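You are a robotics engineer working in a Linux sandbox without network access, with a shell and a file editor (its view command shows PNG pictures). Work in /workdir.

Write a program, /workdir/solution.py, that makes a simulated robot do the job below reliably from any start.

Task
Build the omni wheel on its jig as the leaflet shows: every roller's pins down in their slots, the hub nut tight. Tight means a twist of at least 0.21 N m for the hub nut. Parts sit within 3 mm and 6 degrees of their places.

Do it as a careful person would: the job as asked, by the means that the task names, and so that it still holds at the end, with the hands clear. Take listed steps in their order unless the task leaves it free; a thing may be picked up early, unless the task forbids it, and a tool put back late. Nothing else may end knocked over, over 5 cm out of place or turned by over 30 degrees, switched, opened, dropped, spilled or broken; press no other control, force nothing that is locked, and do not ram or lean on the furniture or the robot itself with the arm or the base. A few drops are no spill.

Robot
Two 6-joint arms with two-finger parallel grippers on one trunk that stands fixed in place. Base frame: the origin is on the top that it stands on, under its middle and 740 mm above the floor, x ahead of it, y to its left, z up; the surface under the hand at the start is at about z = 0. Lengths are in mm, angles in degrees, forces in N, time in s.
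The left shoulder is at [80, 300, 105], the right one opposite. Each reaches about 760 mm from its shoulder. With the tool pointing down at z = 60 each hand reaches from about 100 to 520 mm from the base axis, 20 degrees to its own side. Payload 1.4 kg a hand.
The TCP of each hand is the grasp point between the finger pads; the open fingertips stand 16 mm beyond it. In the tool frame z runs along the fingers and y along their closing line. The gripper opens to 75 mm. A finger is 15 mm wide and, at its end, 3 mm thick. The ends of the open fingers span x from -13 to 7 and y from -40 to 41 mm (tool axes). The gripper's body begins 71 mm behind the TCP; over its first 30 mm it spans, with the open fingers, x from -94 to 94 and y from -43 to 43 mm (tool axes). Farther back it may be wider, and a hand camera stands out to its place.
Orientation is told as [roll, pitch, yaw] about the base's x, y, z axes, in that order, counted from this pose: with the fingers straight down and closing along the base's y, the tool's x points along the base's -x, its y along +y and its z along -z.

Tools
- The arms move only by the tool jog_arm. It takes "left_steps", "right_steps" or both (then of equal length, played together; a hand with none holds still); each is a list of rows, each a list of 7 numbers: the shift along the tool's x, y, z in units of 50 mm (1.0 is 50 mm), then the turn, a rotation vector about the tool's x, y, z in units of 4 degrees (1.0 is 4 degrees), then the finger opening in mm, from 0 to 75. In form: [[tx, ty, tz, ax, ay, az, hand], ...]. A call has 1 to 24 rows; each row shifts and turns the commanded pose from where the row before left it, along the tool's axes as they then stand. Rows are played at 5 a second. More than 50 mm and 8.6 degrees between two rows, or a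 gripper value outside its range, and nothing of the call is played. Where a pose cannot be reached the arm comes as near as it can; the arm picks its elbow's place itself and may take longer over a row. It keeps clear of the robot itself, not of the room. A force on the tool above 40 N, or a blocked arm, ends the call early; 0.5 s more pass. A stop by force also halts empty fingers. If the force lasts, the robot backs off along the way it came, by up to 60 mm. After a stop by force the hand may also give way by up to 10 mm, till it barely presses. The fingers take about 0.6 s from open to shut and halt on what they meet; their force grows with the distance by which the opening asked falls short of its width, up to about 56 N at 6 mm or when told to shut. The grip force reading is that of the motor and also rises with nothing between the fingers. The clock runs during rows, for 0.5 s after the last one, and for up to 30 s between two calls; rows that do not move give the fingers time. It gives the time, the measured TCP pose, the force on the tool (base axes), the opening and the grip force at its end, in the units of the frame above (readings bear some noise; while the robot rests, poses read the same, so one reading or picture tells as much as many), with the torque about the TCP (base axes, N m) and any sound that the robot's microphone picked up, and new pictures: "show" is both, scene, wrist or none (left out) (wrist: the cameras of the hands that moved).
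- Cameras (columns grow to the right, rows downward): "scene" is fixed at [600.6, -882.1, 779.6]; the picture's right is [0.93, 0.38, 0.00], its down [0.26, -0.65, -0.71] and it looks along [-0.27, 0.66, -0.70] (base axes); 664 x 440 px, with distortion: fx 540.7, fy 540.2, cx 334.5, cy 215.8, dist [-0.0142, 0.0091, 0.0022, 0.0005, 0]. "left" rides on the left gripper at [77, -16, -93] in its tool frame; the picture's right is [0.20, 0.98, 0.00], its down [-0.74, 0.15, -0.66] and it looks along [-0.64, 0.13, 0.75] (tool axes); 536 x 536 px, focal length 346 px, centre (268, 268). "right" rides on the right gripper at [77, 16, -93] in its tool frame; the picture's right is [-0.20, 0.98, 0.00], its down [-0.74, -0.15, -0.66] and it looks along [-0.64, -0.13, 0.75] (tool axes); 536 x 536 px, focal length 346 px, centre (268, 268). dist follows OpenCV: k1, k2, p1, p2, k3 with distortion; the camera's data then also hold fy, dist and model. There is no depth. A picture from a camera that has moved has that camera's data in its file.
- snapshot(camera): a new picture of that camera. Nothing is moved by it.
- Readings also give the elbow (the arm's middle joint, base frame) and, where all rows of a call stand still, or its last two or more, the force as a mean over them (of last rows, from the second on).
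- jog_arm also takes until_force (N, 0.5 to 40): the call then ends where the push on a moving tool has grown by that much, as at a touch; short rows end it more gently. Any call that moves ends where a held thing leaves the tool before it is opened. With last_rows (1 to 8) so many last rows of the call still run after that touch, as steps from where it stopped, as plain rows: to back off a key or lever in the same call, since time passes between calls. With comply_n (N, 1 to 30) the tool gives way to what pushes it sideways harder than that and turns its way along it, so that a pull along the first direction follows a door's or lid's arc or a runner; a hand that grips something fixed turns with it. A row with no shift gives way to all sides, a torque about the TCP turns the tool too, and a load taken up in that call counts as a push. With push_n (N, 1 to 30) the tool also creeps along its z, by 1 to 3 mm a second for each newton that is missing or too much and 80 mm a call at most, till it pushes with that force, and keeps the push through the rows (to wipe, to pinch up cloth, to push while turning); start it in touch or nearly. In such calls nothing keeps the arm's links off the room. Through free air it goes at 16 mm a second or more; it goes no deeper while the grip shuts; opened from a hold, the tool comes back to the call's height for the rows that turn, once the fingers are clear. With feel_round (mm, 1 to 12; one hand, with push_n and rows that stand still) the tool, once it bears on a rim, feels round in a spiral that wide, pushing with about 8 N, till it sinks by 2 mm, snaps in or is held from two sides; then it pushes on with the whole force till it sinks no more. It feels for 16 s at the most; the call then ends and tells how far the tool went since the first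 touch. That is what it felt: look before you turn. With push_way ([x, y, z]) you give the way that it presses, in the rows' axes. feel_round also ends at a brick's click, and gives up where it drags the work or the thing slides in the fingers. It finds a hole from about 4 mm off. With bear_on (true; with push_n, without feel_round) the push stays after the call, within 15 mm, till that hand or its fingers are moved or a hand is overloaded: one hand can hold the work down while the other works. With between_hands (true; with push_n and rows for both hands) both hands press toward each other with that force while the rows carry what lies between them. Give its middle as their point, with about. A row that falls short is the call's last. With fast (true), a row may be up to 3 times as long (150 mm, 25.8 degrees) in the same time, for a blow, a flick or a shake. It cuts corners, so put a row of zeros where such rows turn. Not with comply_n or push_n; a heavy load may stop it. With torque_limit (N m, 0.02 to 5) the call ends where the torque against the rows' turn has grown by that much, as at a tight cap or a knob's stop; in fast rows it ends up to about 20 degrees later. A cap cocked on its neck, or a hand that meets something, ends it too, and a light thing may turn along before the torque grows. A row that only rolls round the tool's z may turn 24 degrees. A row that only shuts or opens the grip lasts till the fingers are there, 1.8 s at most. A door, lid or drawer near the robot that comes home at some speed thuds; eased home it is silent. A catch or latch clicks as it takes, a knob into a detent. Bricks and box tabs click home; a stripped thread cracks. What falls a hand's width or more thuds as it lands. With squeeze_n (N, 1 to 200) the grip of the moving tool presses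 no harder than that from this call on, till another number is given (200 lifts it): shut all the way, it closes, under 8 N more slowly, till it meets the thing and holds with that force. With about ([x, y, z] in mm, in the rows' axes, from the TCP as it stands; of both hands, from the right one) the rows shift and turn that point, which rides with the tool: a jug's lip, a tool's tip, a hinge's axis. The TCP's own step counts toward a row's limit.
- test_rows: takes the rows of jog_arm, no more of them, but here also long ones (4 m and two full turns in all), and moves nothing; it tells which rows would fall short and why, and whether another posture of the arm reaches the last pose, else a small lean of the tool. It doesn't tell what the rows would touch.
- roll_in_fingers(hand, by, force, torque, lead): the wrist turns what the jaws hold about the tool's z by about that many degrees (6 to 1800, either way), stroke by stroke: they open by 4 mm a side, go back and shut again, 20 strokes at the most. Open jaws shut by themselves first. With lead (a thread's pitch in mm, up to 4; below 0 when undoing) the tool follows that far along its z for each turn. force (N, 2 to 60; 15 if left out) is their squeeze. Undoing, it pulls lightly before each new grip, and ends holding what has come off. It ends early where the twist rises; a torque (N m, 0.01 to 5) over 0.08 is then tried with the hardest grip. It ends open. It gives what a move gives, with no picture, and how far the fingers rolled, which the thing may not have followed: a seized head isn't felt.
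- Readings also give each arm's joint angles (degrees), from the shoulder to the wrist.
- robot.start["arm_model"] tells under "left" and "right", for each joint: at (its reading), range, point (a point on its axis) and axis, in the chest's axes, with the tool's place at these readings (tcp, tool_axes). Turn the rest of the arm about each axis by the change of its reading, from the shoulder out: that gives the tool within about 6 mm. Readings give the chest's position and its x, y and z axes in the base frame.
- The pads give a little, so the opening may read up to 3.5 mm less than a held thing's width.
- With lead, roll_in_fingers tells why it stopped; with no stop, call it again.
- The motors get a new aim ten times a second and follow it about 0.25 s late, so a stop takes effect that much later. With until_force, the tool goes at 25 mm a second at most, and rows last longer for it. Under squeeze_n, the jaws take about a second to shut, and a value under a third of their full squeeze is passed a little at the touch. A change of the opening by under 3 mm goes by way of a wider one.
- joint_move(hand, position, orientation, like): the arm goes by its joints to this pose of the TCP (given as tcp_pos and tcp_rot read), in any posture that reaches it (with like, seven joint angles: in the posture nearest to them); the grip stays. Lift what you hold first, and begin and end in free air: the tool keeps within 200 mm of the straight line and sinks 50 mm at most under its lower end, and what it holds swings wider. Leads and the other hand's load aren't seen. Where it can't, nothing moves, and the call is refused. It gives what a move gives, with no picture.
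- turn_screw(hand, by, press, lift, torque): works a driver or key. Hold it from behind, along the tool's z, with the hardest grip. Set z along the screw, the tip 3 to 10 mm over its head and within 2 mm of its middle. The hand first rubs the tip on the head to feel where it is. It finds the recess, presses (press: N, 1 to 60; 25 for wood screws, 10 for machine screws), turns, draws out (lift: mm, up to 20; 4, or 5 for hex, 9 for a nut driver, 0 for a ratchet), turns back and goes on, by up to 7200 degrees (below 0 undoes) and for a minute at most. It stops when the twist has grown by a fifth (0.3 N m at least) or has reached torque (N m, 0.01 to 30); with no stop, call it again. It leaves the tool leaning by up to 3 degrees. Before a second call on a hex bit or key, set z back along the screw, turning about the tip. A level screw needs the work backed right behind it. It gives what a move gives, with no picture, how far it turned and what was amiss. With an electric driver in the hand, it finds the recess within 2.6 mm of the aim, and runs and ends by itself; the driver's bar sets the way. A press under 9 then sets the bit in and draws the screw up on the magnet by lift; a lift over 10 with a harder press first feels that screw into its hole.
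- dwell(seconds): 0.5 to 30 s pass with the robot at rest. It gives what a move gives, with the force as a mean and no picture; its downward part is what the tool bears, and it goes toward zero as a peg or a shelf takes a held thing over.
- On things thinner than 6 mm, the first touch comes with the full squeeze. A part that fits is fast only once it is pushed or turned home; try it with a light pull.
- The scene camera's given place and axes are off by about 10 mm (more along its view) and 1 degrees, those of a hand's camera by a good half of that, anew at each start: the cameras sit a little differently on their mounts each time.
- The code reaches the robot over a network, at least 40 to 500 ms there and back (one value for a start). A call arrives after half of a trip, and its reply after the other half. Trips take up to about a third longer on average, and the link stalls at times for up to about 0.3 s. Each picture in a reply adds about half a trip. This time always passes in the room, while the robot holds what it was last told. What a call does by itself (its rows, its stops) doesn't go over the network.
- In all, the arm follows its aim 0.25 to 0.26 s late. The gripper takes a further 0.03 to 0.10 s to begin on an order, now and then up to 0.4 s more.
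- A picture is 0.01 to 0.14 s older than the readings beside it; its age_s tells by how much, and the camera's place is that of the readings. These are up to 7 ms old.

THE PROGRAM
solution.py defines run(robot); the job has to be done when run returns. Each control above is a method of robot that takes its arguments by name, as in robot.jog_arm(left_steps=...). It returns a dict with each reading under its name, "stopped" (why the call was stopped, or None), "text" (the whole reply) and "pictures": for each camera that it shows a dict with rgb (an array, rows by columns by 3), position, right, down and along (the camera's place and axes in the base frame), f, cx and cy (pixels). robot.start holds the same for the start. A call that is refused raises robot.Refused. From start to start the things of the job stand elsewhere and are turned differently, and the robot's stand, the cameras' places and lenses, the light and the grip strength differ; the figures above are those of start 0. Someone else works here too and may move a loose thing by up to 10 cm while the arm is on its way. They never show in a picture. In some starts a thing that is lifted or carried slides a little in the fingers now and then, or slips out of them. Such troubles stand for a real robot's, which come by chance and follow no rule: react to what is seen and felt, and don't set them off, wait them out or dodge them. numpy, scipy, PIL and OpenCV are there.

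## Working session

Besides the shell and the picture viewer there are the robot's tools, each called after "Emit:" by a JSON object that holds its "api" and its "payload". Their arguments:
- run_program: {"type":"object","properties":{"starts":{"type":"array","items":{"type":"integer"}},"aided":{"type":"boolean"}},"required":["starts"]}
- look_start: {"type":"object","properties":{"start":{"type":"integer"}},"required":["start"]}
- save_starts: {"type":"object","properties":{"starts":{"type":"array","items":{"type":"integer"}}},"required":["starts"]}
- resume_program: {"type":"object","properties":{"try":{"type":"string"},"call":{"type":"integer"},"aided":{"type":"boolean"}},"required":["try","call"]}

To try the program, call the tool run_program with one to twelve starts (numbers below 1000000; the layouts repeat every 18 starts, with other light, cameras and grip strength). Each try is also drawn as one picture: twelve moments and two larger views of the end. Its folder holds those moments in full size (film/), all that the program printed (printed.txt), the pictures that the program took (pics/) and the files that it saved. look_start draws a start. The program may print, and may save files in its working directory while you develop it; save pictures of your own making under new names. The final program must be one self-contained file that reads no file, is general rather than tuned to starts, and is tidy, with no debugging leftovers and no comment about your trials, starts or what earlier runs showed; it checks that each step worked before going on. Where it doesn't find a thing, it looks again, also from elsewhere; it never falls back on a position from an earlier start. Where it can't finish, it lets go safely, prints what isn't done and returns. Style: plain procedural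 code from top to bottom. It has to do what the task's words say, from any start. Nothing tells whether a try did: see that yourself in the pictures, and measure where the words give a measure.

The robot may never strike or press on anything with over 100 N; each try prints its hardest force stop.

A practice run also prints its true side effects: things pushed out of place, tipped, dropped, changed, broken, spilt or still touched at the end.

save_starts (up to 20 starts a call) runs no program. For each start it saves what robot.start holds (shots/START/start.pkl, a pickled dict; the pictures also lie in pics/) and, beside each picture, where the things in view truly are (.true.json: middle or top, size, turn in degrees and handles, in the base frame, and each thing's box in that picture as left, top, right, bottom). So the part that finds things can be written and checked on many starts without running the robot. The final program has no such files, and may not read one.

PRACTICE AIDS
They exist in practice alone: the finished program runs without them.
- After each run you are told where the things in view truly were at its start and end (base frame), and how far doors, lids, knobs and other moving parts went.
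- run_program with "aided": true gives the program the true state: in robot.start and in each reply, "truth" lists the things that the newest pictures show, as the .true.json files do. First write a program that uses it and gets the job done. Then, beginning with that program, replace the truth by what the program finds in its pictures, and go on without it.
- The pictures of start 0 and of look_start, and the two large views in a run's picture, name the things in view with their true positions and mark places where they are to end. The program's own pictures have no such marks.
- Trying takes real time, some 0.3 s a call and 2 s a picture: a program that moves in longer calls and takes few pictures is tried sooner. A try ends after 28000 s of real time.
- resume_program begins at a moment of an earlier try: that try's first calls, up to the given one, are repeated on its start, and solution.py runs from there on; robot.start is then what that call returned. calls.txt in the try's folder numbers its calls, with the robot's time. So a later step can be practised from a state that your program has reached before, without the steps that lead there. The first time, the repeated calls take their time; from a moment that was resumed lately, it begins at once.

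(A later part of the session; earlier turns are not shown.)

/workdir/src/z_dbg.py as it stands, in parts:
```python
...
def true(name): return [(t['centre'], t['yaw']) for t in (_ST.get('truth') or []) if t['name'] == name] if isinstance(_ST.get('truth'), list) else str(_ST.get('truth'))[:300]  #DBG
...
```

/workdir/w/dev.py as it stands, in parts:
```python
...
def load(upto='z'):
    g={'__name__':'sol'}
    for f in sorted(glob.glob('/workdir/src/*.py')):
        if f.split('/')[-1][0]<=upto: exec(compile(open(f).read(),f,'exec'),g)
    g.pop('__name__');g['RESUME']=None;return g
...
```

```bash
cd /workdir && cat src/f_plan.py src/z_dbg.py; cat w/build.py
```

```text
# ---------------------------------------------------------------- choosing grips

WIDTH = {'roller': 2 * BARREL, 'middle': 26.0, 'cover': 34.8, 'nut': 2 * NUT_RADIUS}
SQUEEZE = {'roller': 30, 'middle': 35, 'cover': 30, 'nut': 25}
STROKE_OPENING, PINCH_OPENING = 42, 50
AWKWARD = 14              # a cost above which a thing had better be set down on the way and taken anew


def holds(kind):
    """Ways to hold a thing: its poses in the tool's frame, and a cost for each."""
    if kind == 'roller':
        slant, shallow = grid(np.arange(-10, 46, 5), (0, 1))
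        return shift(-1, 0, 10 + 3 * shallow) @ DOWN @ turn(1, slant), np.abs(slant) / 5 + 8 * shallow
    slant, spin = grid(np.arange(0, 56, 5), np.arange(0, 72, 12) if kind != 'nut' else [0])
    floor = {'middle': MIDDLE_FACE + 1, 'cover': 10.3, 'nut': 3.5}[kind]
    x = 1 + slant / 15
    height = floor + (7 - x) * np.sin(np.radians(slant)) + 5 * np.cos(np.radians(slant))
    return shift(x, 0, 11) @ DOWN @ turn(1, slant) @ shift(0, 0, -height) @ turn(2, spin), slant / 5


def spins(kind):
    """The turns that leave a thing as it is, and a cost for each."""
    if kind == 'roller':
        yaw, roll = grid((0, 180), np.arange(-36, 37, 4))
        return turn(2, yaw) @ turn(0, roll), np.abs(roll) / 6
    yaw = np.arange(0, 360, 12.0 if kind == 'nut' else 72.0)
    return turn(2, yaw), np.zeros(len(yaw))


def shun(hand, tool):
    """Notes a pose of the tool at which something went wrong."""
    ARM[hand]['shunned'].append(posture_for(hand, tool))
    log('SHUN', hand, ARM[hand]['shunned'][-1])  #DBG


def shunned(hand, postures):
    """A cost for being near such poses."""
    return sum(np.maximum(24 - 1.5 * effort(postures - posture), 0) for posture in ARM[hand]['shunned'])


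def grip_costs(hand, kind, place, held, rise, opening, but=None):
    """For each hold and each turn of a thing at a place: the tool's pose and how awkward it is.

    The hand has to get there, to rise from there and to draw back along its fingers.
    """
    turns, turn_cost = spins(kind)
    tools = place @ turns[None] @ inverse(held)[:, None]
    stations = posture_for(hand, np.array([tools, shift(0, 0, rise) @ tools, tools @ shift(0, 0, -28)]))
    room = slack(hand, stations).min(0)
    ok = room > 1
    cost = np.full(room.shape, np.inf)
    if ok.any():
        body, fingers = (gap.min(1) for gap in gaps(hand, stations[0][ok], opening, standing_solids(but)))
        cost[ok] = (2.5 * np.maximum(4 - fingers, 0) ** 2 + 0.1 * np.maximum(16 - body, 0) ** 2 + 0.8 * np.maximum(6 - room[ok], 0) ** 2
                    + np.abs(stations[0][ok, 4]) / 15 + shunned(hand, stations[0][ok]) + np.where((fingers < 0.3) | (body < 3), np.inf, 0))
    return tools, cost + turn_cost


def take_costs(hand, thing, but=None):
    kind = thing['kind']
    held, hold_cost = holds(kind)
    tools, cost = grip_costs(hand, kind, resting(thing), held, put_rise(kind, thing['pose']), WIDTH[kind] + 8, but or thing)
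    return tools, cost + hold_cost[:, None]


def in_holder(pose):
    return any(apart(cradle, pose) < 10 for cradle in WORLD['cradles'])


def lies_flat(thing):
    return lean(thing['pose']) < (18 if thing['kind'] == 'nut' and not on_wheel(thing['pose']) else 7)


def resting(thing):
    """A loose thing's pose with the errors of tilt and height taken out, if it lies flat."""
    pose = thing['pose']
    if thing['kind'] != 'roller':
        return level(pose, 0) if lies_flat(thing) and abs(pose[2, 3]) < 12 else shift(0, 0, max(-pose[2, 3], 0)) @ pose
    if not on_wheel(pose):
        return level(pose, IN_HOLDER if in_holder(pose) else BARREL)
    return upright(pose, np.array([0, 0, 1.0]))


def upright(pose, up):
    """A roller's pose turned about its axis so that its z is as near this direction as can be."""
    out = pose.copy()
    out[:3, 1] = unit(np.cross(up, pose[:3, 0]))
    out[:3, 2] = np.cross(pose[:3, 0], out[:3, 1])
    return out


def put_rise(kind, place):
    """How far straight above a place a thing is free to be carried."""
    return SHAFT_TOP + 6 - place[2, 3] if kind != 'roller' and on_wheel(place) else 22


def put_costs(hand, kind, place, held, but=None):
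    """As grip_costs, for laying a thing down. A plate held at a slant would hide the wheel from the camera."""
    tools, cost = grip_costs(hand, kind, place, held, put_rise(kind, place), WIDTH[kind] + 6, but)
    blind = kind in ('middle', 'cover') and on_wheel(place)
    return tools, cost + blind * np.clip(2.5 * (167 - lean(held)), 0, 35)[:, None]


def transfer_costs(things, places, but=None):
    """How awkward it is to bring each thing to each place, with each hand and hold."""
    kind = things[0]['kind']
    held = holds(kind)[0]
    costs = np.full((len(things), len(places), len(HANDS), len(held)), np.inf)
    for side, hand in enumerate(HANDS):
        takes = np.array([take_costs(hand, thing, but)[1].min(1) + 8 * thing['failed'] for thing in things])
        if np.isfinite(takes).any():
            puts = np.array([put_costs(hand, kind, place, held, but)[1].min(1) for place in places])
            costs[:, :, side] = takes[:, None] + puts + 2 * ARM[hand]['parked']
    return costs


def bare_spots(kind):
    """Places where the fixed camera shows bare bench, with room to set down a thing of this kind."""
    view, radius = WORLD['scene'], RIM if kind in ('middle', 'cover') else 25
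    points = at_height(np.stack(grid(np.arange(40, 561, 36), np.arange(-640, 641, 36)), 1), 0)
    reach = np.min([np.linalg.norm(points[:, :2] - BASE[hand], axis=1) for hand in HANDS], 0)
    room = distances(points[:, None] + [0, 0, 10], np.array([radius]), standing_solids())[:, 1:].min(1)
    spots = []
    for point in points[(reach > 170) & (reach < 470) & (room > 22)]:
        patch = at_height(np.vstack([ring(radius + 25, 16), ring(radius / 2, 6)]) + point[:2], 0)
        if (in_sight(view, patch) * sample(view['bench'], project(view, patch))[0]).min() > 0.4:
            spots.append(shift(*point))
    spots = sorted(spots, key=lambda spot: apart(spot, WORLD['wheel']))[:48]
    if kind == 'roller':
        return [spot @ shift(0, 0, BARREL) @ turn(2, yaw) for spot in spots[::2] for yaw in (0, 60, 120)]
    return spots


def hooks(hand, thing):
    """Poses of the tool that get hold of a thing too far to take, their headings, and a cost for each.

    A plate is pinched by the head of a spoke; behind anything else go the shut fingertips.
    """
    kind, pose = thing['kind'], resting(thing)
    if kind in ('middle', 'cover'):
        yaw, skew, slant = grid(np.arange(0, 360, 72), (-14, -7, 0, 7, 14), np.arange(24, 56, 2))
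        head = pose @ turn(2, yaw) @ shift(-55.5, 0, 13 if kind == 'middle' else 2) @ turn(2, skew)
        tools = head @ shift(3, 0, 0) @ turn(1, -slant) @ DOWN @ shift(-7, 0, -FINGERTIP)
        return tools, heading(pose) + yaw + skew, slant + np.abs(skew) / 3
    yaw, roll, slant, beyond = grid(np.arange(-30, 31, 10), (-85, 85), np.arange(39, 64, 3), np.arange(20, 33, 4))
    ahead = shift(*pose[:2, 3], 0) @ turn(2, azimuth(hand, pose[:3, 3]) + yaw)
    tools = ahead @ shift(beyond, 0, 8) @ turn(1, -slant) @ DOWN @ turn(2, roll) @ shift(4, 0, -FINGERTIP)
    return tools, azimuth(hand, pose[:3, 3]) + yaw, slant - 2 * beyond + np.abs(yaw) / 5


def plan_pull(thing, short):
    """The hand, the tool's pose and the shift that draw a far thing nearer, or None. The arm may fall so far short."""
    solids, plans, is_plate = standing_solids(thing), [], thing['kind'] in ('middle', 'cover')
    for hand in HANDS:
        tools, headings, cost = hooks(hand, thing)
        reached = shift(*-short * turn(2, headings)[:, :3, 0].T) @ tools
        for aside, length in zip(*grid(np.array([0, -12, 12]) * (1 + is_plate), (100, 70))):
            pulls, afterwards = shift(*-length * turn(2, headings + aside)[:, :3, 0].T), {}
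            stations = posture_for(hand, np.array([reached, pulls @ tools, shift(0, 0, 14 * (not is_plate)) @ reached]))
            for k in np.flatnonzero(slack(hand, stations).min(0) > 3):
                track = at_height(thing['pose'][:2, 3] + np.outer((0.5, 1), pulls[k, :2, 3]), 8)
                clear = distances(track[None], np.full(2, RIM if is_plate else 22), solids)[0, 1:].min()
                body, fingers = gaps(hand, stations[:2, k], PINCH_OPENING * is_plate, solids)
                room = min(body[:, 0].min(), body[:, 1:].min(), fingers[:, 1:].min(), clear)
                if room > 0:
                    if headings[k] not in afterwards:
                        afterwards[headings[k]] = min(take_costs(hand, dict(thing, pose=pulls[k] @ thing['pose']), thing)[1].min(), 40)
                    total = cost[k] + abs(aside) / 3 + afterwards[headings[k]] + 0.1 * max(18 - room, 0) ** 2 + shunned(hand, stations[0, k])
                    plans.append((total, hand, tools[k], pulls[k]))
    log('pulls', len(plans), min([p[0] for p in plans] + [999]))  #DBG
    return min(plans, key=lambda plan: plan[0])[1:] if plans else None


def plan_strokes(nut):
    """The hand and the hold that turn the nut best, the yaw at which a stroke begins and how far it goes."""
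    held, hold_cost = holds('nut')
    plans = []
    for hand in HANDS:
        costs = grip_costs(hand, 'nut', WORLD['wheel'] @ PLACES['nut'], held, THREAD_START + 4, STROKE_OPENING, nut)[1]
        for hold, extra, cost in zip(held, hold_cost, costs):
            easy, step = np.tile(cost[::-1] < 12, 2), 360 / len(cost)
            runs = [np.argmin(np.r_[easy[k:k + len(cost)], False]) for k in range(len(cost))]
            span = min(step * (max(runs) - 1), 192)
            first = 360 - step * (np.argmax(runs) + 1 + (max(runs) - 1 - span / step) // 2)
            plans.append((span - 8 * extra + 30 * (hand == WORLD['seen by']), hand, hold, first, span))
    return max(plans, key=lambda plan: plan[0])[1:]
import pickle as _pk, time as _tm, os as _os, copy as _cp  #DBG
MOVES = []; _LOG = []; _SK = {}; _ST = {'calls': 0, 'n': 0}  #DBG
np.set_printoptions(suppress=True, linewidth=200, precision=int(_os.environ.get("PR",1)), floatmode='fixed')  #DBG
def log(*a):  #DBG
    line = f"{WORLD.get('time', 0):6.1f} c{_ST['calls']} p{_ST['n']} " + ' '.join(f'{x:.2f}' if isinstance(x, (float, np.floating)) else str(x) for x in a)  #DBG
    with open('log.txt', 'a') as f: f.write(line + '\n')  #DBG
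def sketch(view, pose, outline, tag):  #DBG
    if 'n' not in view: view['n'] = _ST['n']  #DBG
    _SK.setdefault(view['n'], []).append((tag, drawn(view, pose, outline)[1].astype('f2'), pose))  #DBG
class _Watch:  #DBG
    def __init__(s, r): s.r = r; s.start = r.start; s.Refused = r.Refused  #DBG
    def __getattr__(s, name):  #DBG
        def call(**kw):  #DBG
            _ST['calls'] += 1; out = getattr(s.r, name)(**kw)  #DBG
            if name == 'snapshot':  #DBG
                _ST['truth'] = out.get('truth')  #DBG
                _ST['n'] += 1; pic = out['pictures'][kw['camera']]  #DBG
                cv2.imwrite(f"v{_ST['n']:03d}.png", pic['rgb'][..., ::-1])  #DBG
                _LOG.append((_ST['n'], kw['camera'], {k: v for k, v in pic.items() if k != 'rgb'}, _cp.deepcopy(ARM), _cp.deepcopy({k: v for k, v in WORLD.items() if k not in ('edges', 'scene')})))  #DBG
            return out  #DBG
        return call  #DBG
def true(name): return [(t['centre'], t['yaw']) for t in (_ST.get('truth') or []) if t['name'] == name] if isinstance(_ST.get('truth'), list) else str(_ST.get('truth'))[:300]  #DBG
def watch(robot): return _Watch(robot)  #DBG
def checkpoint(robot, tag):  #DBG
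    _ST['tag'] = tag; log('CHECKPOINT', tag, f'cpu {_tm.process_time():.0f}'); _pk.dump((ARM, dict(WORLD, edges={}), _ST), open(f"cp{_ST['calls']}.pkl", 'wb')); dump()  #DBG
def resumed(robot):  #DBG
    if not RESUME: return False  #DBG
    a, w, s = _pk.loads(RESUME); ARM.update(a); WORLD.update(w); _ST.update(s); WORLD['edges'] = {}; WORLD.setdefault('seen by', None); return True  #DBG
def dump(): _pk.dump((MOVES, _LOG, _SK), open('dbg.pkl', 'wb'))  #DBG
def _skip(f, done):  #DBG
    return lambda *a: None if done(*a) else f(*a)  #DBG
_run = run  #DBG
def run(robot):  #DBG
    global set_up, find_wheel, add_layer, add_part  #DBG
    robot = watch(robot)  #DBG
    if resumed(robot):  #DBG
        set_up = find_wheel = lambda r: None  #DBG
        add_layer = _skip(add_layer, lambda r, l, k: WORLD['stage'] in (k, 'cover'))  #DBG
        if _ST.get('tag') == 'tighten': add_part = lambda r, k: True  #DBG
    try:  #DBG
        _run(robot); checkpoint(robot, 'end')  #DBG
    finally: dump()  #DBG
import glob,sys,re,pickle
final=len(sys.argv)>1 and sys.argv[1]=='final'
src=''.join(open(f).read() for f in sorted(glob.glob('/workdir/src/*.py')))
if final:
    src=''.join(l for l in src.splitlines(True) if not l.rstrip().endswith('#DBG')).rstrip()+'\n'
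else:
    res=None
    if len(sys.argv)>1:
        a,w,s=pickle.load(open(sys.argv[1],'rb'));w['edges']={};res=pickle.dumps((a,w,s))
    src+=f'RESUME = {res!r}\n'
open('/workdir/solution.py','w').write(src);compile(src,'solution.py','exec');print(len(src.splitlines()),'lines')
```

```bash
cd /workdir && cat src/e_look.py
```

```text
# ---------------------------------------------------------------- looking

def look(robot, hand):
    return hand_view(robot.snapshot(camera=hand)['pictures'][hand], hand)


def look_at(robot, hand, point, distance=210, roll=None):
    """Brings a hand's camera over a point and gives its view, or None."""
    park(robot, OTHER[hand])
    eye = ARM[hand]['eye']
    ray = eye[:3, :3] @ unit(np.array([0, -0.42, 1]))
    spin, tilt, far = grid(np.arange(-108, 109, 18), np.arange(-24, 65, 8), distance * np.array([1, 1.25, 1.6]))
    turns = turn(2, azimuth(hand, point)) @ turn(1, -tilt) @ DOWN @ turn(2, spin)
    postures = posture_for(hand, shift(*point) @ turns @ shift(*-(eye[:3, 3] + ray * far[:, None]).T))
    cost = np.degrees(np.arccos(-(turns[:, :3, :3] @ ray)[:, 2])) + 40 * (far / distance - 1)
    cost += 0.1 * np.abs(postures - posture_now(hand)).max(1) if roll is None else 0.6 * np.abs(spin - roll)
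    order = np.argsort(cost)
    order = order[slack(hand, postures[order]) > 4][:150]
    if len(order):
        body, fingers = gaps(hand, postures[order], 75, obstacles(hand))
        free = (np.minimum(body, fingers).min(1) > 22) & (fingers[:, 0] > (45 if WORLD['wheel'] is not None else 59))
        for k in order[free][:6]:
            if not behind((tool_at(hand, postures[k]) @ eye)[:3, 3], np.array([point], float), room_solids())[0]:
                if travel(robot, hand, postures[k]):
                    return look(robot, hand)
    return None


def nearer_hands(point):
    return sorted(HANDS, key=lambda hand: abs(np.linalg.norm(np.subtract(point[:2], BASE[hand])) - 300))


def fit_shape(view, kind, guess, screens=()):
    """Pose of the hub, a plate or the nut near a guess, or None."""
    outline, best = shape_outline(view, kind, screens), (0.6, None)
    sigma = [10, 10, 10, 3, 3, 0.1 if kind == 'nut' else 6]
    for reach, yaws, spans in ((12, (0,), (4, 2, 2)), (36, (-4, 0, 4), (6, 4, 2, 2)), (60, (-8, -3, 3, 8), (8, 6, 4, 2, 2))):
        start = slide(view, outline, guess, reach, (0,) if kind == 'nut' else yaws)
        pose, share = fit(view, view['tones'], outline, guess, sigma, spans, start)
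        count = len(drawn(view, pose, outline)[0])
        brass = sample(view['brass'], project(view, carry(pose, np.vstack([at_height(ring(9, 8), z) for z in (6, 14)])))).mean()
        if share > best[0] and (count > 40 and brass > 0.2 if kind == 'nut' else count > 120):
            best = share, pose
        if best[0] > 0.8:
            break
    sketch(view, pose if best[1] is None else best[1], outline, f'{kind} {share:.2f} {count} r{reach} ' + ('NONE' if best[1] is None else f'{best[0]:.2f}'))  #DBG
    return best[1]


def fit_roller(view, guess, sigma, spans, bare=False):
    """Pose of a roller near a guess, and how well it fits. It is first drawn in by its colour, over these spans."""
    outline = roller_outline(view, bare)
    rough, _ = fit(view, view['warmth'], outline, guess, sigma, spans)
    pose, share = fit(view, view['tones'], outline, guess, sigma, (3, 2, 2), rough)
    orange = sample(view['orange'], project(view, carry(pose, np.outer(np.arange(-8, 9, 2), [1, 0, 0])))).mean()
    return pose, share * min(len(drawn(view, pose, outline)[0]) / 40, 1) * min(2 * orange, 1)


def see_wheel(view, screens=()):
    """Measures the wheel in a view. Gives its pose, or None."""
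    place = PLACES[WORLD['stage']]
    pose = fit_shape(view, WORLD['stage'], WORLD['wheel'] @ place, screens)
    if pose is None:
        return None
    WORLD['last seen'], WORLD['seen by'] = pose @ inverse(place), view['hand']
    WORLD['wheel'] = level(WORLD['last seen'] @ shift(0, 0, JIG_TOP), 0)
    return WORLD['last seen']


def on_wheel(pose):
    return WORLD['wheel'] is not None and apart(pose, WORLD['wheel']) < RIM + 8


def fit_lying_roller(view, places):
    """Pose of a roller that lies, turned any way, at one of these places; or None."""
    fits = [fit_roller(view, place @ turn(2, yaw), [8, 8, 6, 0.1, 15 if on_wheel(place) else 0.3, 30], (12, 8, 5, 3))
            for place in places for yaw in range(0, 180, 36)]
    pose, share = max(fits, key=lambda f: f[1])
    sketch(view, pose, roller_outline(view), f'r{share:.2f}')  #DBG
    return pose if share > 0.7 else None


def scan(view, kinds):
    """Renews the list of loose things of these kinds from a view; the fixed camera's are only hints."""
    eye, sure = view['pose'][:3, 3], view['hand'] is not None
    centre, reach = (ray_to(view, (268, 130), 0), 220) if sure else ((380, 0), 620)
    for kind in kinds:
        found = []
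        if kind in ('middle', 'cover'):
            places = [pose for _, pose in find_plates(view, kind, centre, reach) if not on_wheel(pose)][:2]
            places = [fit_shape(view, kind, pose) if sure else pose for pose in places]
            found = [pose for pose in places if pose is not None][:1]
        for place in find_blobs(view, kind) if kind in ('roller', 'nut') else []:
            part_of_wheel = WORLD['seated'] and behind(eye, place[None, :3, 3], [post(WORLD['wheel'], RIM + 4, 38, 90)])[0]
            if part_of_wheel or (sure and np.linalg.norm(place[:3, 3] - eye) > 420):
                continue
            if sure and kind == 'nut':
                place = fit_shape(view, kind, level(place, 0))
            elif sure:
                place = fit_lying_roller(view, [place])
            if place is not None and -14 < place[2, 3] < 32:
                found.append(place if sure else level(place, IN_HOLDER * (kind == 'roller')))
        merge(view, kind, found)


def in_row(roller, pose):
    """Whether a place is in the same holder as a roller."""
    return (np.abs((inverse(roller) @ pose)[:2, 3]) < [8, 200]).all()


def merge(view, kind, found):
    """Puts what a view showed of one kind in place of what was known of it there."""
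    sure, kept = view['hand'] is not None, []
    for thing in WORLD['loose']:
        if thing['kind'] == kind and not (thing['sure'] and on_wheel(thing['pose'])):
            near = [pose for pose in found if apart(pose, thing['pose']) < (22 if kind == 'roller' else 35)]
            if near and thing['sure'] and not sure:
                found = [pose for pose in found if pose is not near[0]]
            else:
                points = at_height(ring(20, 6) + thing['pose'][:2, 3], 14)
                close = not sure or np.linalg.norm(points[0] - view['pose'][:3, 3]) < 330
                if near or (found and sure and kind != 'roller') or (close and in_sight(view, points).all()):
                    continue
        kept.append(thing)
    WORLD['loose'] = kept + [{'kind': kind, 'pose': pose, 'sure': sure, 'failed': 0} for pose in found]
    if sure and kind == 'roller':
        for pose in found:
            others = [cradle for cradle in WORLD['cradles'] if apart(cradle, pose) > 38]
            if len(others) < len(WORLD['cradles']) or any(40 < apart(pose, other) < 52 and in_row(pose, other) for other in found):
                WORLD['cradles'] = others + [level(pose, 0)]


def survey(robot, kinds, elsewhere=False):
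    """Parks the arms and looks over the bench with the fixed camera."""
    for hand in HANDS:
        park(robot, hand, elsewhere=elsewhere)
    view = WORLD['scene'] = scene_view(robot.snapshot(camera='scene')['pictures']['scene'])
    scan(view, kinds)
    return view


def sweep_spots(view):
    """Points that cover the bench, first those that the fixed camera cannot see and those near the middle."""
    x, y = grid(np.arange(-540, 541, 180), np.arange(-520, 0, 160))
    spots = carry(WORLD['leaflet'], np.c_[x, y + 0, np.full(len(x), 15)])
    spots = np.vstack([spots, carry(WORLD['leaflet'], np.array([[x, 50, 15] for x in (-500, -320, 320, 500)], float))])
    hidden = np.array([1 - in_sight(view, at_height(ring(55, 12) + spot[:2], 30)).mean() for spot in spots])
    cost = np.linalg.norm(spots - carry(WORLD['leaflet'], np.array([[0, -200, 15.0]])), axis=1) - 250 * hidden
    reach = np.min([np.linalg.norm(spots[:, :2] - BASE[hand], axis=1) for hand in HANDS], 0)
    return [spots[k] for k in np.argsort(cost) if 120 < reach[k] < 780]


def find_wheel(robot):
    """Finds the hub on its jig, first with the fixed camera, else with the hands' cameras."""
    scene = survey(robot, ())
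    WORLD['leaflet'] = find_leaflet(scene)[1]
    hints = [pose for _, pose in find_plates(scene, 'hub', (380, 0), 620)]
    for spot in [pose[:3, 3] + [0, 0, 40] for pose in hints] + sweep_spots(scene):
        for hand in nearer_hands(spot):
            view = look_at(robot, hand, spot, 300)
            if view is not None:
                for _, place in find_plates(view, 'hub', spot, 220)[:2]:
                    pose = fit_shape(view, 'hub', place)
                    if pose is not None and abs(pose[2, 3]) < 25:
                        WORLD['wheel'] = level(pose, 0)
                        calibrate(robot, hand, 30)
                        if hints and apart(hints[0], WORLD['wheel']) < 70:
                            rays = [[pose[:3, 3] + [0, 0, 45] - WORLD['camera']] for pose in (WORLD['wheel'], hints[0])]
                            fix = Rotation.align_vectors(*rays)[0].as_rotvec(degrees=True)
                            WORLD['scene_fix'] = shift(*WORLD['camera']) @ from_step(np.r_[0, 0, 0, fix]) @ shift(*-WORLD['camera'])
                            scene['pose'] = WORLD['scene_fix'] @ scene['pose']
                            WORLD['leaflet'] = find_leaflet(scene)[1]
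                        scan(scene, ('roller', 'middle', 'cover', 'nut'))
                        return calibrate(robot, OTHER[hand], 4)
                break
    raise RuntimeError('the hub was not found')


def calibrate(robot, hand, doubt):
    """Learns how far the arm is from its readings, by looking at the wheel, whose place is known within so many mm."""
    arm, wheel, sights = ARM[hand], WORLD['wheel'], []
    first = np.copysign(90, posture_now(hand)[5])
    for roll, distance in ((first, 260), (first, 170), (first / 3, 210), (-first / 3, 160), (-first, 190)):
        view = look_at(robot, hand, WORLD['wheel'][:3, 3] + [0, 0, HUB_FACE], distance, roll)
        if view is not None and follow_wheel(view):
            sights.append((arm['motors'], inverse(view['tool']) @ WORLD['last seen'] @ shift(0, 0, HUB_FACE)))

    def misses(x):
        arm['offset'] = x[:6].copy()
        arm['shift'] = (tool_at(hand, READY) - tool_at(hand, READY + x[:6]))[:3, 3] + x[6:9]
        WORLD['wheel'] = wheel @ shift(x[9], x[10], 0) @ turn(2, x[11])
        face = inverse(WORLD['wheel'] @ shift(0, 0, HUB_FACE))
        errors = [to_step(face @ tool_at(hand, true_posture(hand, motors)) @ seen) / [1, 1, 1, 0.4, 0.4, 0.4] for motors, seen in sights]
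        return np.concatenate(errors + [x / [0.4, 0.4, 0.6, 4, 3, 4, 1.5, 1.5, 1.5, doubt, doubt, doubt / 4]])

    misses(least_squares(misses, np.zeros(12), loss='soft_l1', f_scale=2).x)
    log('calib', hand, len(sights), arm['offset'], arm['shift'], to_step(WORLD['wheel']))  #DBG


def prepare(robot, hand):
    """Makes sure that the wheel's place is as this hand's own camera sees it."""
    if WORLD['seen by'] != hand:
        view = look_at(robot, hand, WORLD['wheel'][:3, 3] + [0, 0, HUB_FACE], 190)
        if view is not None:
            follow_wheel(view)
    park(robot, OTHER[hand])


def views_of_wheel(robot):
    """Views of the wheel from above, one after the other, from several sides."""
    point = WORLD['wheel'][:3, 3] + [0, 0, HUB_FACE + 10]
    hand = WORLD['seen by'] or nearer_hands(point)[0]
    for distance, roll in ((190, None), (230, 0), (290, 60), (290, -60)):
        view = look_at(robot, hand, point, distance, roll)
        if view is not None:
            yield view


def follow_wheel(view):
    """Measures the wheel in a view, also if it has been shifted. Tells whether it could."""
    stage, before = WORLD['stage'], WORLD['wheel']
    if see_wheel(view) is not None:
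        return True
    for pose in find_on_top(view, stage, before[:3, 3], PLACES[stage][2, 3], 130):
        turns = pose @ inverse(PLACES[stage]) @ turn(2, np.arange(0, 360, 72))
        WORLD['wheel'] = min(turns, key=lambda wheel: abs(heading(inverse(before) @ wheel)))
        if see_wheel(view) is not None:
            return True
    WORLD['wheel'] = before
    return False


def roller_is_seated(view, slot):
    """Whether the view shows a roller with both its pins down in these slots."""
    place = WORLD['last seen'] @ slot
    pose, share = fit_roller(view, place, [0.6, 0.6, 5, 0.1, 6, 1.5], (8, 5, 3))
    miss = to_step(inverse(place) @ pose)
    sketch(view, pose, roller_outline(view), f's{share:.2f}')  #DBG
    log('SEATED', miss, share)  #DBG
    return share > 0.6 and miss[2] + 0.35 * abs(miss[4]) < 3 and abs(miss[1]) < 2


def find_strays(view, kind):
    """Poses of the rollers or the nut that lie on the wheel or under it without being in a place."""
    view['unexplained'] = np.ones_like(view['orange'])
    barrel = np.vstack([at_height(ring(BARREL + 1.5, 12), x) for x in (-BARREL_HALF - 1.5, BARREL_HALF + 1.5)])[:, ::-1]
    for layer, k in WORLD['seated'] if kind == 'roller' else []:
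        pixels = project(view, carry(WORLD['last seen'] @ seat(layer, k), barrel))
        cv2.fillConvexPoly(view['unexplained'], cv2.convexHull(np.int32(pixels)), 0)
    face, found = {'hub': HUB_FACE, 'middle': HUB_FACE + MIDDLE_FACE, 'cover': HUB_FACE + MIDDLE_FACE + 8}[WORLD['stage']], []
    for patch in patches(view, kind, face):
        pixel = project(view, patch[None, :3, 3])[0]
        places = [place for place in (shift(*ray_to(view, pixel, z)) for z in (face + 11, face - 3, 19, face + 27)) if on_wheel(place)]
        if places and kind == 'roller':
            found.append(fit_lying_roller(view, places))
        elif places:
            found.append(next((pose for pose in (fit_shape(view, kind, place @ shift(0, 0, -10)) for place in places) if pose is not None), None))
    return [pose for pose in found if pose is not None and on_wheel(pose)]


def list_strays(kind, poses):
    """Puts these in place of the loose things of a kind that were known to be on the wheel."""
    WORLD['loose'] = [t for t in WORLD['loose'] if t['kind'] != kind or not (t['sure'] and on_wheel(t['pose']))]
    WORLD['loose'] += [{'kind': kind, 'pose': pose, 'sure': True, 'failed': 0} for pose in poses]
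    log('STRAYS', kind, [to_step(inverse(WORLD['wheel']) @ pose) for pose in poses])  #DBG


def check_rollers(robot):
    """Looks which slots of the open layer hold a roller, and whether one lies about on the wheel."""
    layer, seated, seen = int(WORLD['stage'] == 'middle'), set(), 0
    expected = {place for place in WORLD['seated'] if place[0] == layer}
    for view in views_of_wheel(robot):
        if follow_wheel(view):
            seated |= {(layer, k) for k in range(5) if roller_is_seated(view, seat(layer, k))}
            WORLD['seated'] = [place for place in WORLD['seated'] if place[0] != layer] + sorted(seated)
            list_strays('roller', find_strays(view, 'roller'))
            seen += 1
            if expected <= seated or seen == 2:
                return
    if not seen:
        raise RuntimeError('the wheel cannot be seen')


def part_on_wheel(view, kind):
    """Pose of a plate or the nut that lies on the wheel, or None."""
    place = WORLD['last seen'] @ PLACES[kind]
    if kind == 'nut':
        see_wheel(view)
        pose = fit_shape(view, kind, WORLD['last seen'] @ PLACES[kind] @ shift(0, 0, THREAD_START))
        return pose if pose is not None else next(iter(find_strays(view, kind)), None)
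    for guess in [place] + find_on_top(view, kind, place[:3, 3], place[2, 3] + 7, 50):
        pose = fit_shape(view, kind, guess)
        if pose is not None and pose[2, 3] > place[2, 3] - 6:
            return pose
    return None


def is_in_place(kind, pose):
    """Whether a plate is down on its place, or the nut on the shaft."""
    if pose is None:
        return False
    miss = inverse(WORLD['last seen'] @ PLACES[kind]) @ pose
    log('IN PLACE', kind, to_step(miss))  #DBG
    if kind == 'nut':
        return apart(miss, np.eye(4)) < 4 and miss[2, 3] < THREAD_START + 5 and lean(miss) < 8
    return apart(miss, np.eye(4)) < 8 and miss[2, 3] < 2.2 and lean(miss) < 2 and abs((heading(miss) + 36) % 72 - 36) < 6


def check_part(robot, hand, kind):
    """Whether a plate or the nut is in its place. If it lies on the wheel otherwise, it is listed as loose."""
    pose = part_on_wheel(look(robot, hand), kind)
    for _, view in zip(range(0 if is_in_place(kind, pose) else 2), views_of_wheel(robot)):
        again = part_on_wheel(view, kind)
        pose = pose if again is None else again
        if again is not None:
            break
    list_strays(kind, [] if pose is None or is_in_place(kind, pose) else [pose])
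    return is_in_place(kind, pose)


def find_loose(robot, kind):
    """The loose things of a kind, each seen from close by. Searches if none is known."""
    def known():
        return [thing for thing in WORLD['loose'] if thing['kind'] == kind]

    def inspect(spot):
        for hand in nearer_hands(spot):
            view = look_at(robot, hand, spot, 230)
            if view is not None:
                return scan(view, (kind,))

    spots = None
    for attempt in range(40):
        while any(not thing['sure'] for thing in known()):
            hints = [thing for thing in known() if not thing['sure']]
            group = [thing['pose'][:3, 3] for thing in hints if apart(thing['pose'], hints[0]['pose']) < 200]
            inspect(np.mean(group, 0) if len(group) > 2 and not hints[0]['failed'] else group[0])
            hints[0]['failed'] += 1
            WORLD['loose'] = [thing for thing in WORLD['loose'] if thing['sure'] or thing['failed'] < 2]
        if known():
            return known()
        if attempt in (0, 2):
            spots = sweep_spots(survey(robot, (kind,), elsewhere=attempt == 2))
        elif attempt == 1 and kind in ('roller', 'nut'):
            for view in views_of_wheel(robot):
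                if follow_wheel(view):
                    list_strays(kind, find_strays(view, kind))
                if known():
                    break
        elif spots:
            inspect(spots.pop(0))
    raise RuntimeError(f'no loose {kind} was found')
```

```bash
cd /workdir && for s in 39 40 44 51; do echo == $s; grep -n -A200 "CHECKPOINT tighten" runs/019_start$s/log.txt | grep -v "^.*nut None" | tail -32 | cut -c1-200; done
```

```text
== 39
339- 877.3 c442 p170 IN PLACE nut [ 0.1 -0.2  4.7  0.5 -0.7  0.0]
340- 881.5 c444 p170 regrip [-0.0 -0.1  0.2  0.2 -0.4 -0.1] 29.00
341- 891.0 c446 p170 turned False 0.07 29.00 [   2.8   -0.2    0.1    0.3   -0.5 -179.6]
343- 900.1 c450 p171 IN PLACE nut [ 0.1 -0.3  4.1  0.5 -0.5 -0.0]
344- 902.4 c451 p171 regrip [-0.5 -0.4 -0.2  0.0 -0.1 -0.3] 28.70
345- 912.3 c453 p171 turned False 0.06 28.50 [   2.3   -0.6   -0.5    0.1   -0.3 -179.5]
347- 921.5 c457 p172 IN PLACE nut [ 0.1 -0.3  3.5  0.7 -0.2  0.0]
348- 923.8 c458 p172 regrip [-0.4  0.0 -0.7  0.1  0.0  0.1] 28.90
349- 933.9 c460 p172 turned False 0.02 28.80 [   3.5   -0.9   -0.6    0.4    0.0 -179.4]
351- 943.2 c464 p173 IN PLACE nut [-0.0 -0.1  2.9  0.7 -0.2 -0.0]
352- 945.5 c465 p173 regrip [-0.4 -0.0  0.4  0.1  0.1 -0.0] 28.60
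353- 954.8 c467 p173 turned False 0.04 28.60 [   2.2   -0.5    0.4    0.3   -0.6 -179.7]
355- 964.0 c471 p174 IN PLACE nut [-0.2 -0.3  2.5  0.4 -0.3  0.0]
356- 966.4 c472 p174 regrip [-0.4 -0.5 -0.4 -0.0 -0.1 -0.1] 28.60
357- 974.4 c474 p174 turned False 0.02 28.60 [   2.7   -0.7   -1.1    0.5   -0.5 -179.7]
359- 983.7 c478 p175 IN PLACE nut [-0.1 -0.4  1.9  0.5 -0.3  0.0]
360- 990.0 c481 p175 regrip [-0.9 -0.2 -1.4  0.2 -0.5 -0.0] 28.30
361- 998.3 c483 p175 turned False -0.00 28.30 [   1.9   -0.4   -1.5   -0.2   -0.5 -179.7]
363-1007.5 c487 p176 IN PLACE nut [-0.1 -0.3  1.2  0.5 -0.5  0.0]
364-1011.8 c489 p176 regrip [-0.6 -0.5  0.0 -0.0 -0.4  0.1] 28.60
365-1020.6 c491 p176 turned False 0.02 28.60 [   2.1   -0.1   -0.5    0.1   -0.7 -179.9]
367-1029.7 c495 p177 IN PLACE nut [-0.1 -0.3  0.6  0.7 -0.4  0.0]
368-1034.1 c497 p177 regrip [-0.1 -0.1 -0.2  0.4 -0.3  0.1] 28.50
369-1039.9 c498 p177 STOP stopped in row 21 (left hand): the held thing left the tool; the commanded pose is now the measured one [] 0.00 [ 0.9 -0.5  0.0]
370-1039.9 c498 p177 turned True -0.02 0.00 [ -10.3  -17.5    0.0   -4.4   -3.9 -129.2]
372-1047.0 c501 p178 IN PLACE nut [ 0.1 -0.1  0.2  0.8 -0.4 -0.0]
373-1054.7 c505 p178 regrip [1.1 1.1 0.2 0.4 0.3 0.3] 28.90
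374-1056.6 c506 p178   twist 4 0.27 -1.77 28.90
375-1058.5 c507 p178   twist 8 0.36 -4.46 28.90
376-1060.4 c508 p178   twist 12 0.47 -7.92 28.90
377-1064.5 c510 p178 park left [ 70.0 -18.0 110.0  78.0   0.0 -80.0] True
378-1069.2 c511 p178 CHECKPOINT end cpu 48
== 40
388- 952.4 c497 p204 turned False 0.03 29.00 [  2.5  -0.5   1.3   0.2   0.5 168.6]
390- 962.1 c501 p205 IN PLACE nut [ 0.3 -0.3  4.8  0.7 -0.5  0.0]
391- 966.3 c503 p205 regrip [-1.0  0.3 -1.6  0.4 -0.1 -0.0] 28.90
392- 977.4 c505 p205 turned False 0.01 28.90 [  2.6  -0.6  -1.9  -0.3   0.6 168.2]
394- 986.9 c509 p206 IN PLACE nut [ 0.2 -0.2  4.1  0.9 -0.3 -0.0]
395- 989.2 c510 p206 regrip [-0.9 -0.0  0.8 -0.0  0.0 -0.2] 28.80
396- 999.9 c512 p206 turned False 0.03 28.70 [  2.5  -0.7   0.3   0.1   0.6 168.7]
398-1009.4 c516 p207 IN PLACE nut [ 0.2 -0.2  3.4  0.8 -0.3  0.0]
399-1011.9 c517 p207 regrip [ 0.1 -0.3  1.4 -0.2  0.0 -0.4] 29.20
400-1022.0 c519 p207 turned False 0.03 29.20 [  1.7  -0.1   0.7   0.0   0.3 168.4]
402-1031.6 c523 p208 IN PLACE nut [ 0.2 -0.4  2.9  0.8 -0.2 -0.0]
403-1033.9 c524 p208 regrip [-0.2 -0.5  1.1  0.2  0.0 -0.2] 28.50
404-1041.9 c526 p208 turned False 0.08 28.50 [  1.8  -0.7   0.6   0.0   0.6 168.4]
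406-1051.2 c530 p209 IN PLACE nut [ 0.3 -0.5  2.3  0.5 -0.4  0.0]
407-1053.7 c531 p209 regrip [ 0.1 -0.6  1.6 -0.2 -0.0 -0.1] 28.50
408-1064.2 c533 p209 turned False 0.04 28.40 [  1.4  -0.7   1.3   0.2   0.4 168.1]
410-1073.3 c537 p210 IN PLACE nut [ 0.3 -0.4  1.5  0.6 -0.5 -0.0]
411-1075.6 c538 p210 regrip [ 0.8 -0.4  1.1  0.0 -0.1 -0.1] 28.90
412-1084.1 c540 p210 turned False 0.07 28.90 [  2.2  -0.8   0.8  -0.1   0.6 168.7]
414-1093.6 c544 p211 IN PLACE nut [ 0.4 -0.2  0.8  0.8 -0.5 -0.0]
415-1095.9 c545 p211 regrip [-0.2 -0.4  1.2  0.1 -0.2 -0.2] 28.40
416-1104.1 c546 p211 STOP stopped in row 24 (left hand): the held thing left the tool; the commanded pose is now the measured one [] 0.00 [ 0.5  0.1 -0.3]
417-1104.1 c546 p211 turned True -0.00 0.00 [ -13.2   -5.2    1.0   -4.7   -1.3 -163.0]
419-1113.0 c550 p212 IN PLACE nut [-0.0 -0.6  0.9  0.7 -0.3  0.0]
420-1118.9 c553 p212 regrip [ 2.6  0.7 -0.5  0.9 -0.6  0.0] 28.50
421-1120.7 c554 p212   twist 4 0.00 -3.47 28.50
422-1122.6 c555 p212   twist 8 0.19 -6.23 27.90
423-1124.4 c556 p212   twist 12 0.33 -9.52 28.00
424-1126.2 c557 p212   twist 16 0.43 -13.01 28.10
425-1128.1 c558 p212   twist 20 0.53 -16.53 28.10
426-1132.0 c560 p212 park left [ 50.0 -18.0 110.0  78.0   0.0   0.0] True
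427-1136.5 c561 p212 CHECKPOINT end cpu 53
== 44
412- 899.4 c527 p220 regrip [ 0.0 -0.2  1.1  0.1  0.1 -0.1] 29.00
413- 906.7 c529 p220 turned False -0.01 29.00 [  2.7  -0.5   0.0   0.2   0.4 168.3]
415- 915.7 c533 p221 IN PLACE nut [ 0.3 -0.9  4.7  0.1  0.0 -0.0]
416- 919.2 c535 p221 regrip [-0.5  0.1  0.6  0.3 -0.3  0.1] 28.80
417- 927.5 c537 p221 turned False -0.01 28.70 [  2.3  -0.4  -0.2   0.5   0.4 168.5]
419- 936.2 c541 p222 IN PLACE nut [ 0.3 -1.0  4.0  0.2 -0.1  0.0]
420- 939.7 c543 p222 regrip [-0.1 -0.5 -0.0  0.1  0.1  0.1] 28.60
421- 947.0 c545 p222 turned False 0.00 28.50 [  1.6   0.3  -1.2   0.4   0.0 168.1]
423- 955.8 c549 p223 IN PLACE nut [ 0.1 -1.1  3.3  0.2 -0.2  0.0]
424- 958.2 c550 p223 regrip [-1.1  0.1  0.3  0.5 -0.1 -0.1] 29.40
425- 965.7 c552 p223 turned False 0.00 29.40 [  1.3  -0.7  -0.3   0.4  -0.2 168.3]
427- 974.6 c556 p224 IN PLACE nut [ 0.5 -0.6  2.6  0.5 -0.3 -0.0]
428- 978.7 c558 p224 regrip [-0.4 -0.2  1.0  0.2  0.3 -0.1] 28.40
429- 986.0 c560 p224 turned False 0.02 28.40 [  2.6  -1.0   0.2   0.0   0.4 168.4]
431- 994.9 c564 p225 IN PLACE nut [ 0.4 -0.8  2.1  0.4 -0.2 -0.0]
432- 997.3 c565 p225 regrip [-0.5 -0.3  0.2  0.2 -0.1  0.0] 28.90
433-1004.8 c567 p225 turned False 0.02 28.90 [  3.2  -0.9  -0.8   0.1   0.0 168.3]
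435-1013.8 c571 p226 IN PLACE nut [ 0.5 -0.7  1.4  0.5 -0.4 -0.0]
436-1017.6 c573 p226 regrip [ 0.2 -0.6  1.4  0.4  0.0  0.0] 28.80
437-1025.3 c575 p226 turned False 0.02 28.80 [  1.4  -0.4  -0.0   0.5   0.6 168.3]
439-1034.0 c579 p227 IN PLACE nut [ 0.4 -1.0  0.9  0.5 -0.5 -0.0]
440-1038.2 c581 p227 regrip [-0.1  0.0  0.3  0.2 -0.2  0.1] 28.90
441-1044.6 c582 p227 STOP stopped in row 24 (right hand): the held thing left the tool; the commanded pose is now the measured one [] 0.00 [-0.5 -1.0 -0.4]
442-1044.6 c582 p227 turned True -0.01 0.00 [ -12.0   -5.9    0.4   -4.6   -1.3 -162.5]
444-1053.2 c586 p228 IN PLACE nut [ 0.4 -0.9  0.7  0.6 -0.8  0.0]
445-1058.2 c589 p228 regrip [ 2.4  1.1  1.4  0.4 -0.8 -0.1] 28.00
446-1059.9 c590 p228   twist 4 0.02 -3.27 28.00
447-1061.5 c591 p228   twist 8 0.27 -5.56 28.00
448-1063.2 c592 p228   twist 12 0.40 -9.04 28.00
449-1064.8 c593 p228   twist 16 0.52 -12.41 28.00
450-1068.4 c595 p228 park right [-70.0 -18.0 110.0  78.0   0.0 -80.0] True
451-1072.8 c596 p228 CHECKPOINT end cpu 84
== 51
398- 861.6 c517 p200 IN PLACE nut [-0.3  0.4  2.4  0.2  0.1  0.0]
399- 863.0 c518 p200 regrip [0.2 0.7 0.2 0.0 0.2 0.7] 28.70
400- 864.6 c519 p200   twist 4 -0.03 -3.54 28.30
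401- 866.2 c520 p200   twist 8 -0.00 -7.52 28.30
402- 867.8 c521 p200   twist 12 -0.00 -11.34 28.30
404- 870.9 c524 p201 IN PLACE nut [-0.2  0.5  2.4  0.3  0.0 -0.0]
405- 872.7 c525 p201 regrip [ 0.1  0.1  0.3 -0.0  0.0  0.5] 28.80
406- 877.9 c526 p201 turned False 0.01 28.80 [   2.2    1.5   -0.7    0.1   -0.4 -131.4]
408- 884.3 c529 p202 IN PLACE nut [-0.3  0.5  2.0  0.2  0.0  0.0]
409- 887.5 c531 p202 regrip [ 0.7  0.3 -0.7  0.0  0.5  0.3] 28.50
410- 894.6 c532 p202 turned False -0.00 28.50 [   1.5    1.3   -1.8    0.3    0.0 -131.5]
412- 901.1 c535 p203 IN PLACE nut [-0.3  0.5  1.5  0.2 -0.0 -0.0]
413- 902.7 c536 p203 regrip [-0.2  0.1 -0.6  0.1  0.3  0.3] 28.80
414- 908.9 c537 p203 turned False -0.03 29.00 [   1.3    1.3   -1.3    0.5   -0.1 -131.6]
416- 915.3 c540 p204 IN PLACE nut [-0.4  0.4  1.1 -0.1  0.2 -0.0]
417- 918.8 c542 p204 regrip [ 0.2 -0.2  1.9  0.4  0.7  0.3] 28.90
418- 925.2 c543 p204 turned False -0.00 28.60 [   1.1    0.7    1.2    0.3   -0.5 -131.7]
420- 931.5 c546 p205 IN PLACE nut [-0.4  0.5  0.7  0.4 -0.0  0.0]
421- 933.3 c547 p205 regrip [0.2 0.1 0.5 0.1 0.0 0.3] 28.70
422- 938.3 c548 p205 turned False 0.05 28.50 [   1.9    1.5   -0.0    0.3    0.0 -131.6]
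424- 944.8 c551 p206 IN PLACE nut [-0.1  0.1 -0.1 -0.3  0.2 -0.0]
425- 948.1 c553 p206 regrip [-0.5 -0.6  0.5  0.5  0.1  0.1] 29.10
426- 952.9 c554 p206 STOP stopped in row 19 (left hand): the held thing left the tool; the commanded pose is now the measured one [] 0.00 [ 0.9 -1.1 -0.1]
427- 952.9 c554 p206 turned True 0.02 0.00 [  -9.1  -17.5    3.1   -4.2   -2.4 -120.9]
429- 959.0 c557 p207 IN PLACE nut [-0.0  0.1 -0.2 -0.1  0.0  0.0]
430- 965.3 c561 p207 regrip [ 2.4  1.3 -0.9 -0.7 -0.6  0.0] 27.90
431- 966.9 c562 p207   twist 4 0.06 -3.35 27.90
432- 968.4 c563 p207   twist 8 0.30 -5.68 27.90
433- 970.0 c564 p207   twist 12 0.40 -9.20 28.00
434- 971.6 c565 p207   twist 16 0.52 -12.52 28.00
435- 975.1 c567 p207 park left [-20.0 -18.0 110.0  78.0   0.0   0.0] True
436- 978.0 c568 p207 CHECKPOINT end cpu 50
```

```bash
cd /workdir && for s in 38 41 43 46 47 48 52 54; do echo == $s; grep -A200 "CHECKPOINT tighten" runs/019_start$s/log.txt | grep -B3 -A8 "STOP" | grep -v "nut \[\|nut None" | cut -c1-210; done
```

```text
== 38
== 41
== 43
 943.9 c491 p175 regrip [-0.3 -0.2  1.4 -0.0 -0.0 -0.0] 28.50
 946.5 c492 p175 STOP stopped in row 6 (left hand): the torque grew by the amount asked; the commanded pose is now the measured one [] 28.30 [ 0.4 -0.3 -0.4]
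 946.5 c492 p175 turned True -0.07 28.30 [ -0.3  -0.1   1.5  -0.3   0.3 -26.0]
 953.6 c497 p176 regrip [-0.5  0.0 -0.5  0.2 -0.3  0.4] 28.60
 955.2 c498 p176   twist 4 0.10 -2.57 28.60
 956.9 c499 p176   twist 8 0.12 -6.35 28.60
 958.6 c500 p176   twist 12 0.20 -9.94 28.60
 960.3 c501 p176   twist 16 0.24 -13.70 28.60
== 46
 782.5 c444 p175 regrip [ 0.4  0.2 -0.4  0.6  0.2  0.1] 28.30
 789.3 c445 p175 STOP stopped in row 21 (left hand): the torque grew by the amount asked; the commanded pose is now the measured one [] 28.30 [0.1 1.1 1.0]
 789.3 c445 p175 turned True -0.06 28.30 [   1.8   -0.4   -0.6    0.4   -0.4 -138.6]
 801.2 c451 p176 regrip [-0.7  0.1 -0.7  0.2 -0.0  0.2] 28.60
 802.9 c452 p176   twist 4 0.03 -3.20 28.60
 804.5 c453 p176   twist 8 0.01 -7.36 28.60
 806.2 c454 p176   twist 12 0.02 -11.35 28.60
--
 957.9 c515 p184 regrip [-0.7  0.4 -0.4  0.1  0.1  0.1] 28.80
 961.1 c516 p184 STOP stopped in row 9 (left hand): the torque grew by the amount asked; the commanded pose is now the measured one [] 28.80 [0.6 0.2 1.4]
 961.1 c516 p184 turned True -0.10 28.80 [ -0.7   1.8  -0.7   0.6   0.4 -48.6]
 970.5 c522 p185 regrip [-0.6 -0.3  0.4 -0.2 -0.3  0.2] 28.80
 972.1 c523 p185   twist 4 0.06 -2.78 28.80
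 973.8 c524 p185   twist 8 0.20 -6.37 28.80
 975.5 c525 p185   twist 12 0.15 -10.16 28.80
 977.2 c526 p185   twist 16 0.18 -13.86 28.80
== 47
 896.8 c466 p167 regrip [ 0.8  0.0 -0.8 -0.0  0.2  0.1] 28.60
 899.1 c467 p167 STOP stopped in row 7 (right hand): the torque grew by the amount asked; the commanded pose is now the measured one [] 28.30 [0.0 1.5 1.0]
 899.1 c467 p167 turned True -0.06 28.30 [ -0.8   0.7  -0.8   0.3   0.6 -33.9]
 904.8 c471 p168 regrip [ 0.4  0.2 -0.5 -0.2  0.1 -0.5] 28.30
 906.5 c472 p168   twist 4 0.18 -2.21 28.30
 908.2 c473 p168   twist 8 0.26 -5.50 28.30
 909.9 c474 p168   twist 12 0.35 -9.09 28.30
 911.6 c475 p168   twist 16 0.38 -13.08 28.30
== 48
 927.7 c520 p188 regrip [ 1.1  0.5  0.7 -0.0  0.7  0.0] 28.30
 931.4 c521 p188 STOP stopped in row 13 (right hand): the torque grew by the amount asked; the commanded pose is now the measured one [] 28.30 [0.8 0.3 0.0]
 931.4 c521 p188 turned True -0.03 28.30 [  2.2   1.0   0.5   0.0   0.4 -79.6]
 937.8 c525 p189 regrip [-1.0 -0.1 -0.2 -0.1  0.1 -1.6] 29.00
 939.4 c526 p189   twist 4 0.17 -3.30 29.00
 941.0 c527 p189   twist 8 0.27 -6.02 29.00
 942.6 c528 p189   twist 12 0.24 -9.96 29.00
 944.2 c529 p189   twist 16 0.32 -13.33 29.00
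== 52
== 54
 860.4 c499 p197 regrip [0.0 0.2 0.4 0.4 0.2 0.1] 28.90
 861.7 c500 p197 STOP stopped in row 4 (right hand): the torque grew by the amount asked; the commanded pose is now the measured one [] 28.80 [-1.7  0.0  1.3]
 861.7 c500 p197 turned True -0.06 28.80 [ 0.8  1.0  0.4 -0.4 -0.2 -6.8]
 869.4 c506 p198 regrip [-0.3  0.5 -1.0  1.3  0.7  0.5] 28.30
 871.0 c507 p198   twist 4 0.01 -3.49 28.60
 872.6 c508 p198   twist 8 -0.01 -7.31 28.60
 874.3 c509 p198   twist 12 0.06 -11.32 28.60
--
 972.1 c547 p205 regrip [ 0.0 -0.1 -0.3  0.7  0.1  0.0] 28.50
 973.4 c548 p205 STOP stopped in row 4 (right hand): the torque grew by the amount asked; the commanded pose is now the measured one [] 28.50 [-0.1 -0.8 -0.3]
 973.4 c548 p205 turned True 0.00 28.50 [ 0.8  1.0  0.2 -0.0 -0.3 -6.1]
 977.9 c552 p206 regrip [-0.8 -0.1  0.1  0.4  0.3  0.0] 28.40
 979.5 c553 p206   twist 4 -0.02 -3.20 28.40
 981.2 c554 p206   twist 8 0.01 -7.26 28.40
 982.8 c555 p206   twist 12 0.04 -11.32 28.40
```

```bash
cd /workdir && ls runs/019_start47 | grep -v "^v[0-9]\|^cp" ; ls runs/019_start47/film | head -30; cat runs/019_start47/printed.txt; ls shots | head -40; python3 - <<'E'
import json,glob
f=glob.glob('/workdir/shots/11/**/*scene*.true.json',recursive=True)
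print(f)
for t in json.load(open(f[0])):
    print(t if isinstance(t,str) else {k:v for k,v in t.items() if k!='box'})
E
```

```text
calls.txt
dbg.pkl
film
film.png
log.txt
pics
printed.txt
solution.py
00_0s.png
01_39s.png
02_77s.png
03_101s.png
04_149s.png
05_217s.png
06_304s.png
07_427s.png
08_596s.png
09_700s.png
10_821s.png
11_922s.png
The wheel is built; the nut took a twist of 0.47 N m.
0
1
10
11
12
13
14
15
16
17
18
19
2
20
21
22
23
24
25
26
27
28
29
3
30
31
32
33
34
35
4
5
6
7
8
9
['/workdir/shots/11/pics/000_scene.true.json']
time_s
things
```

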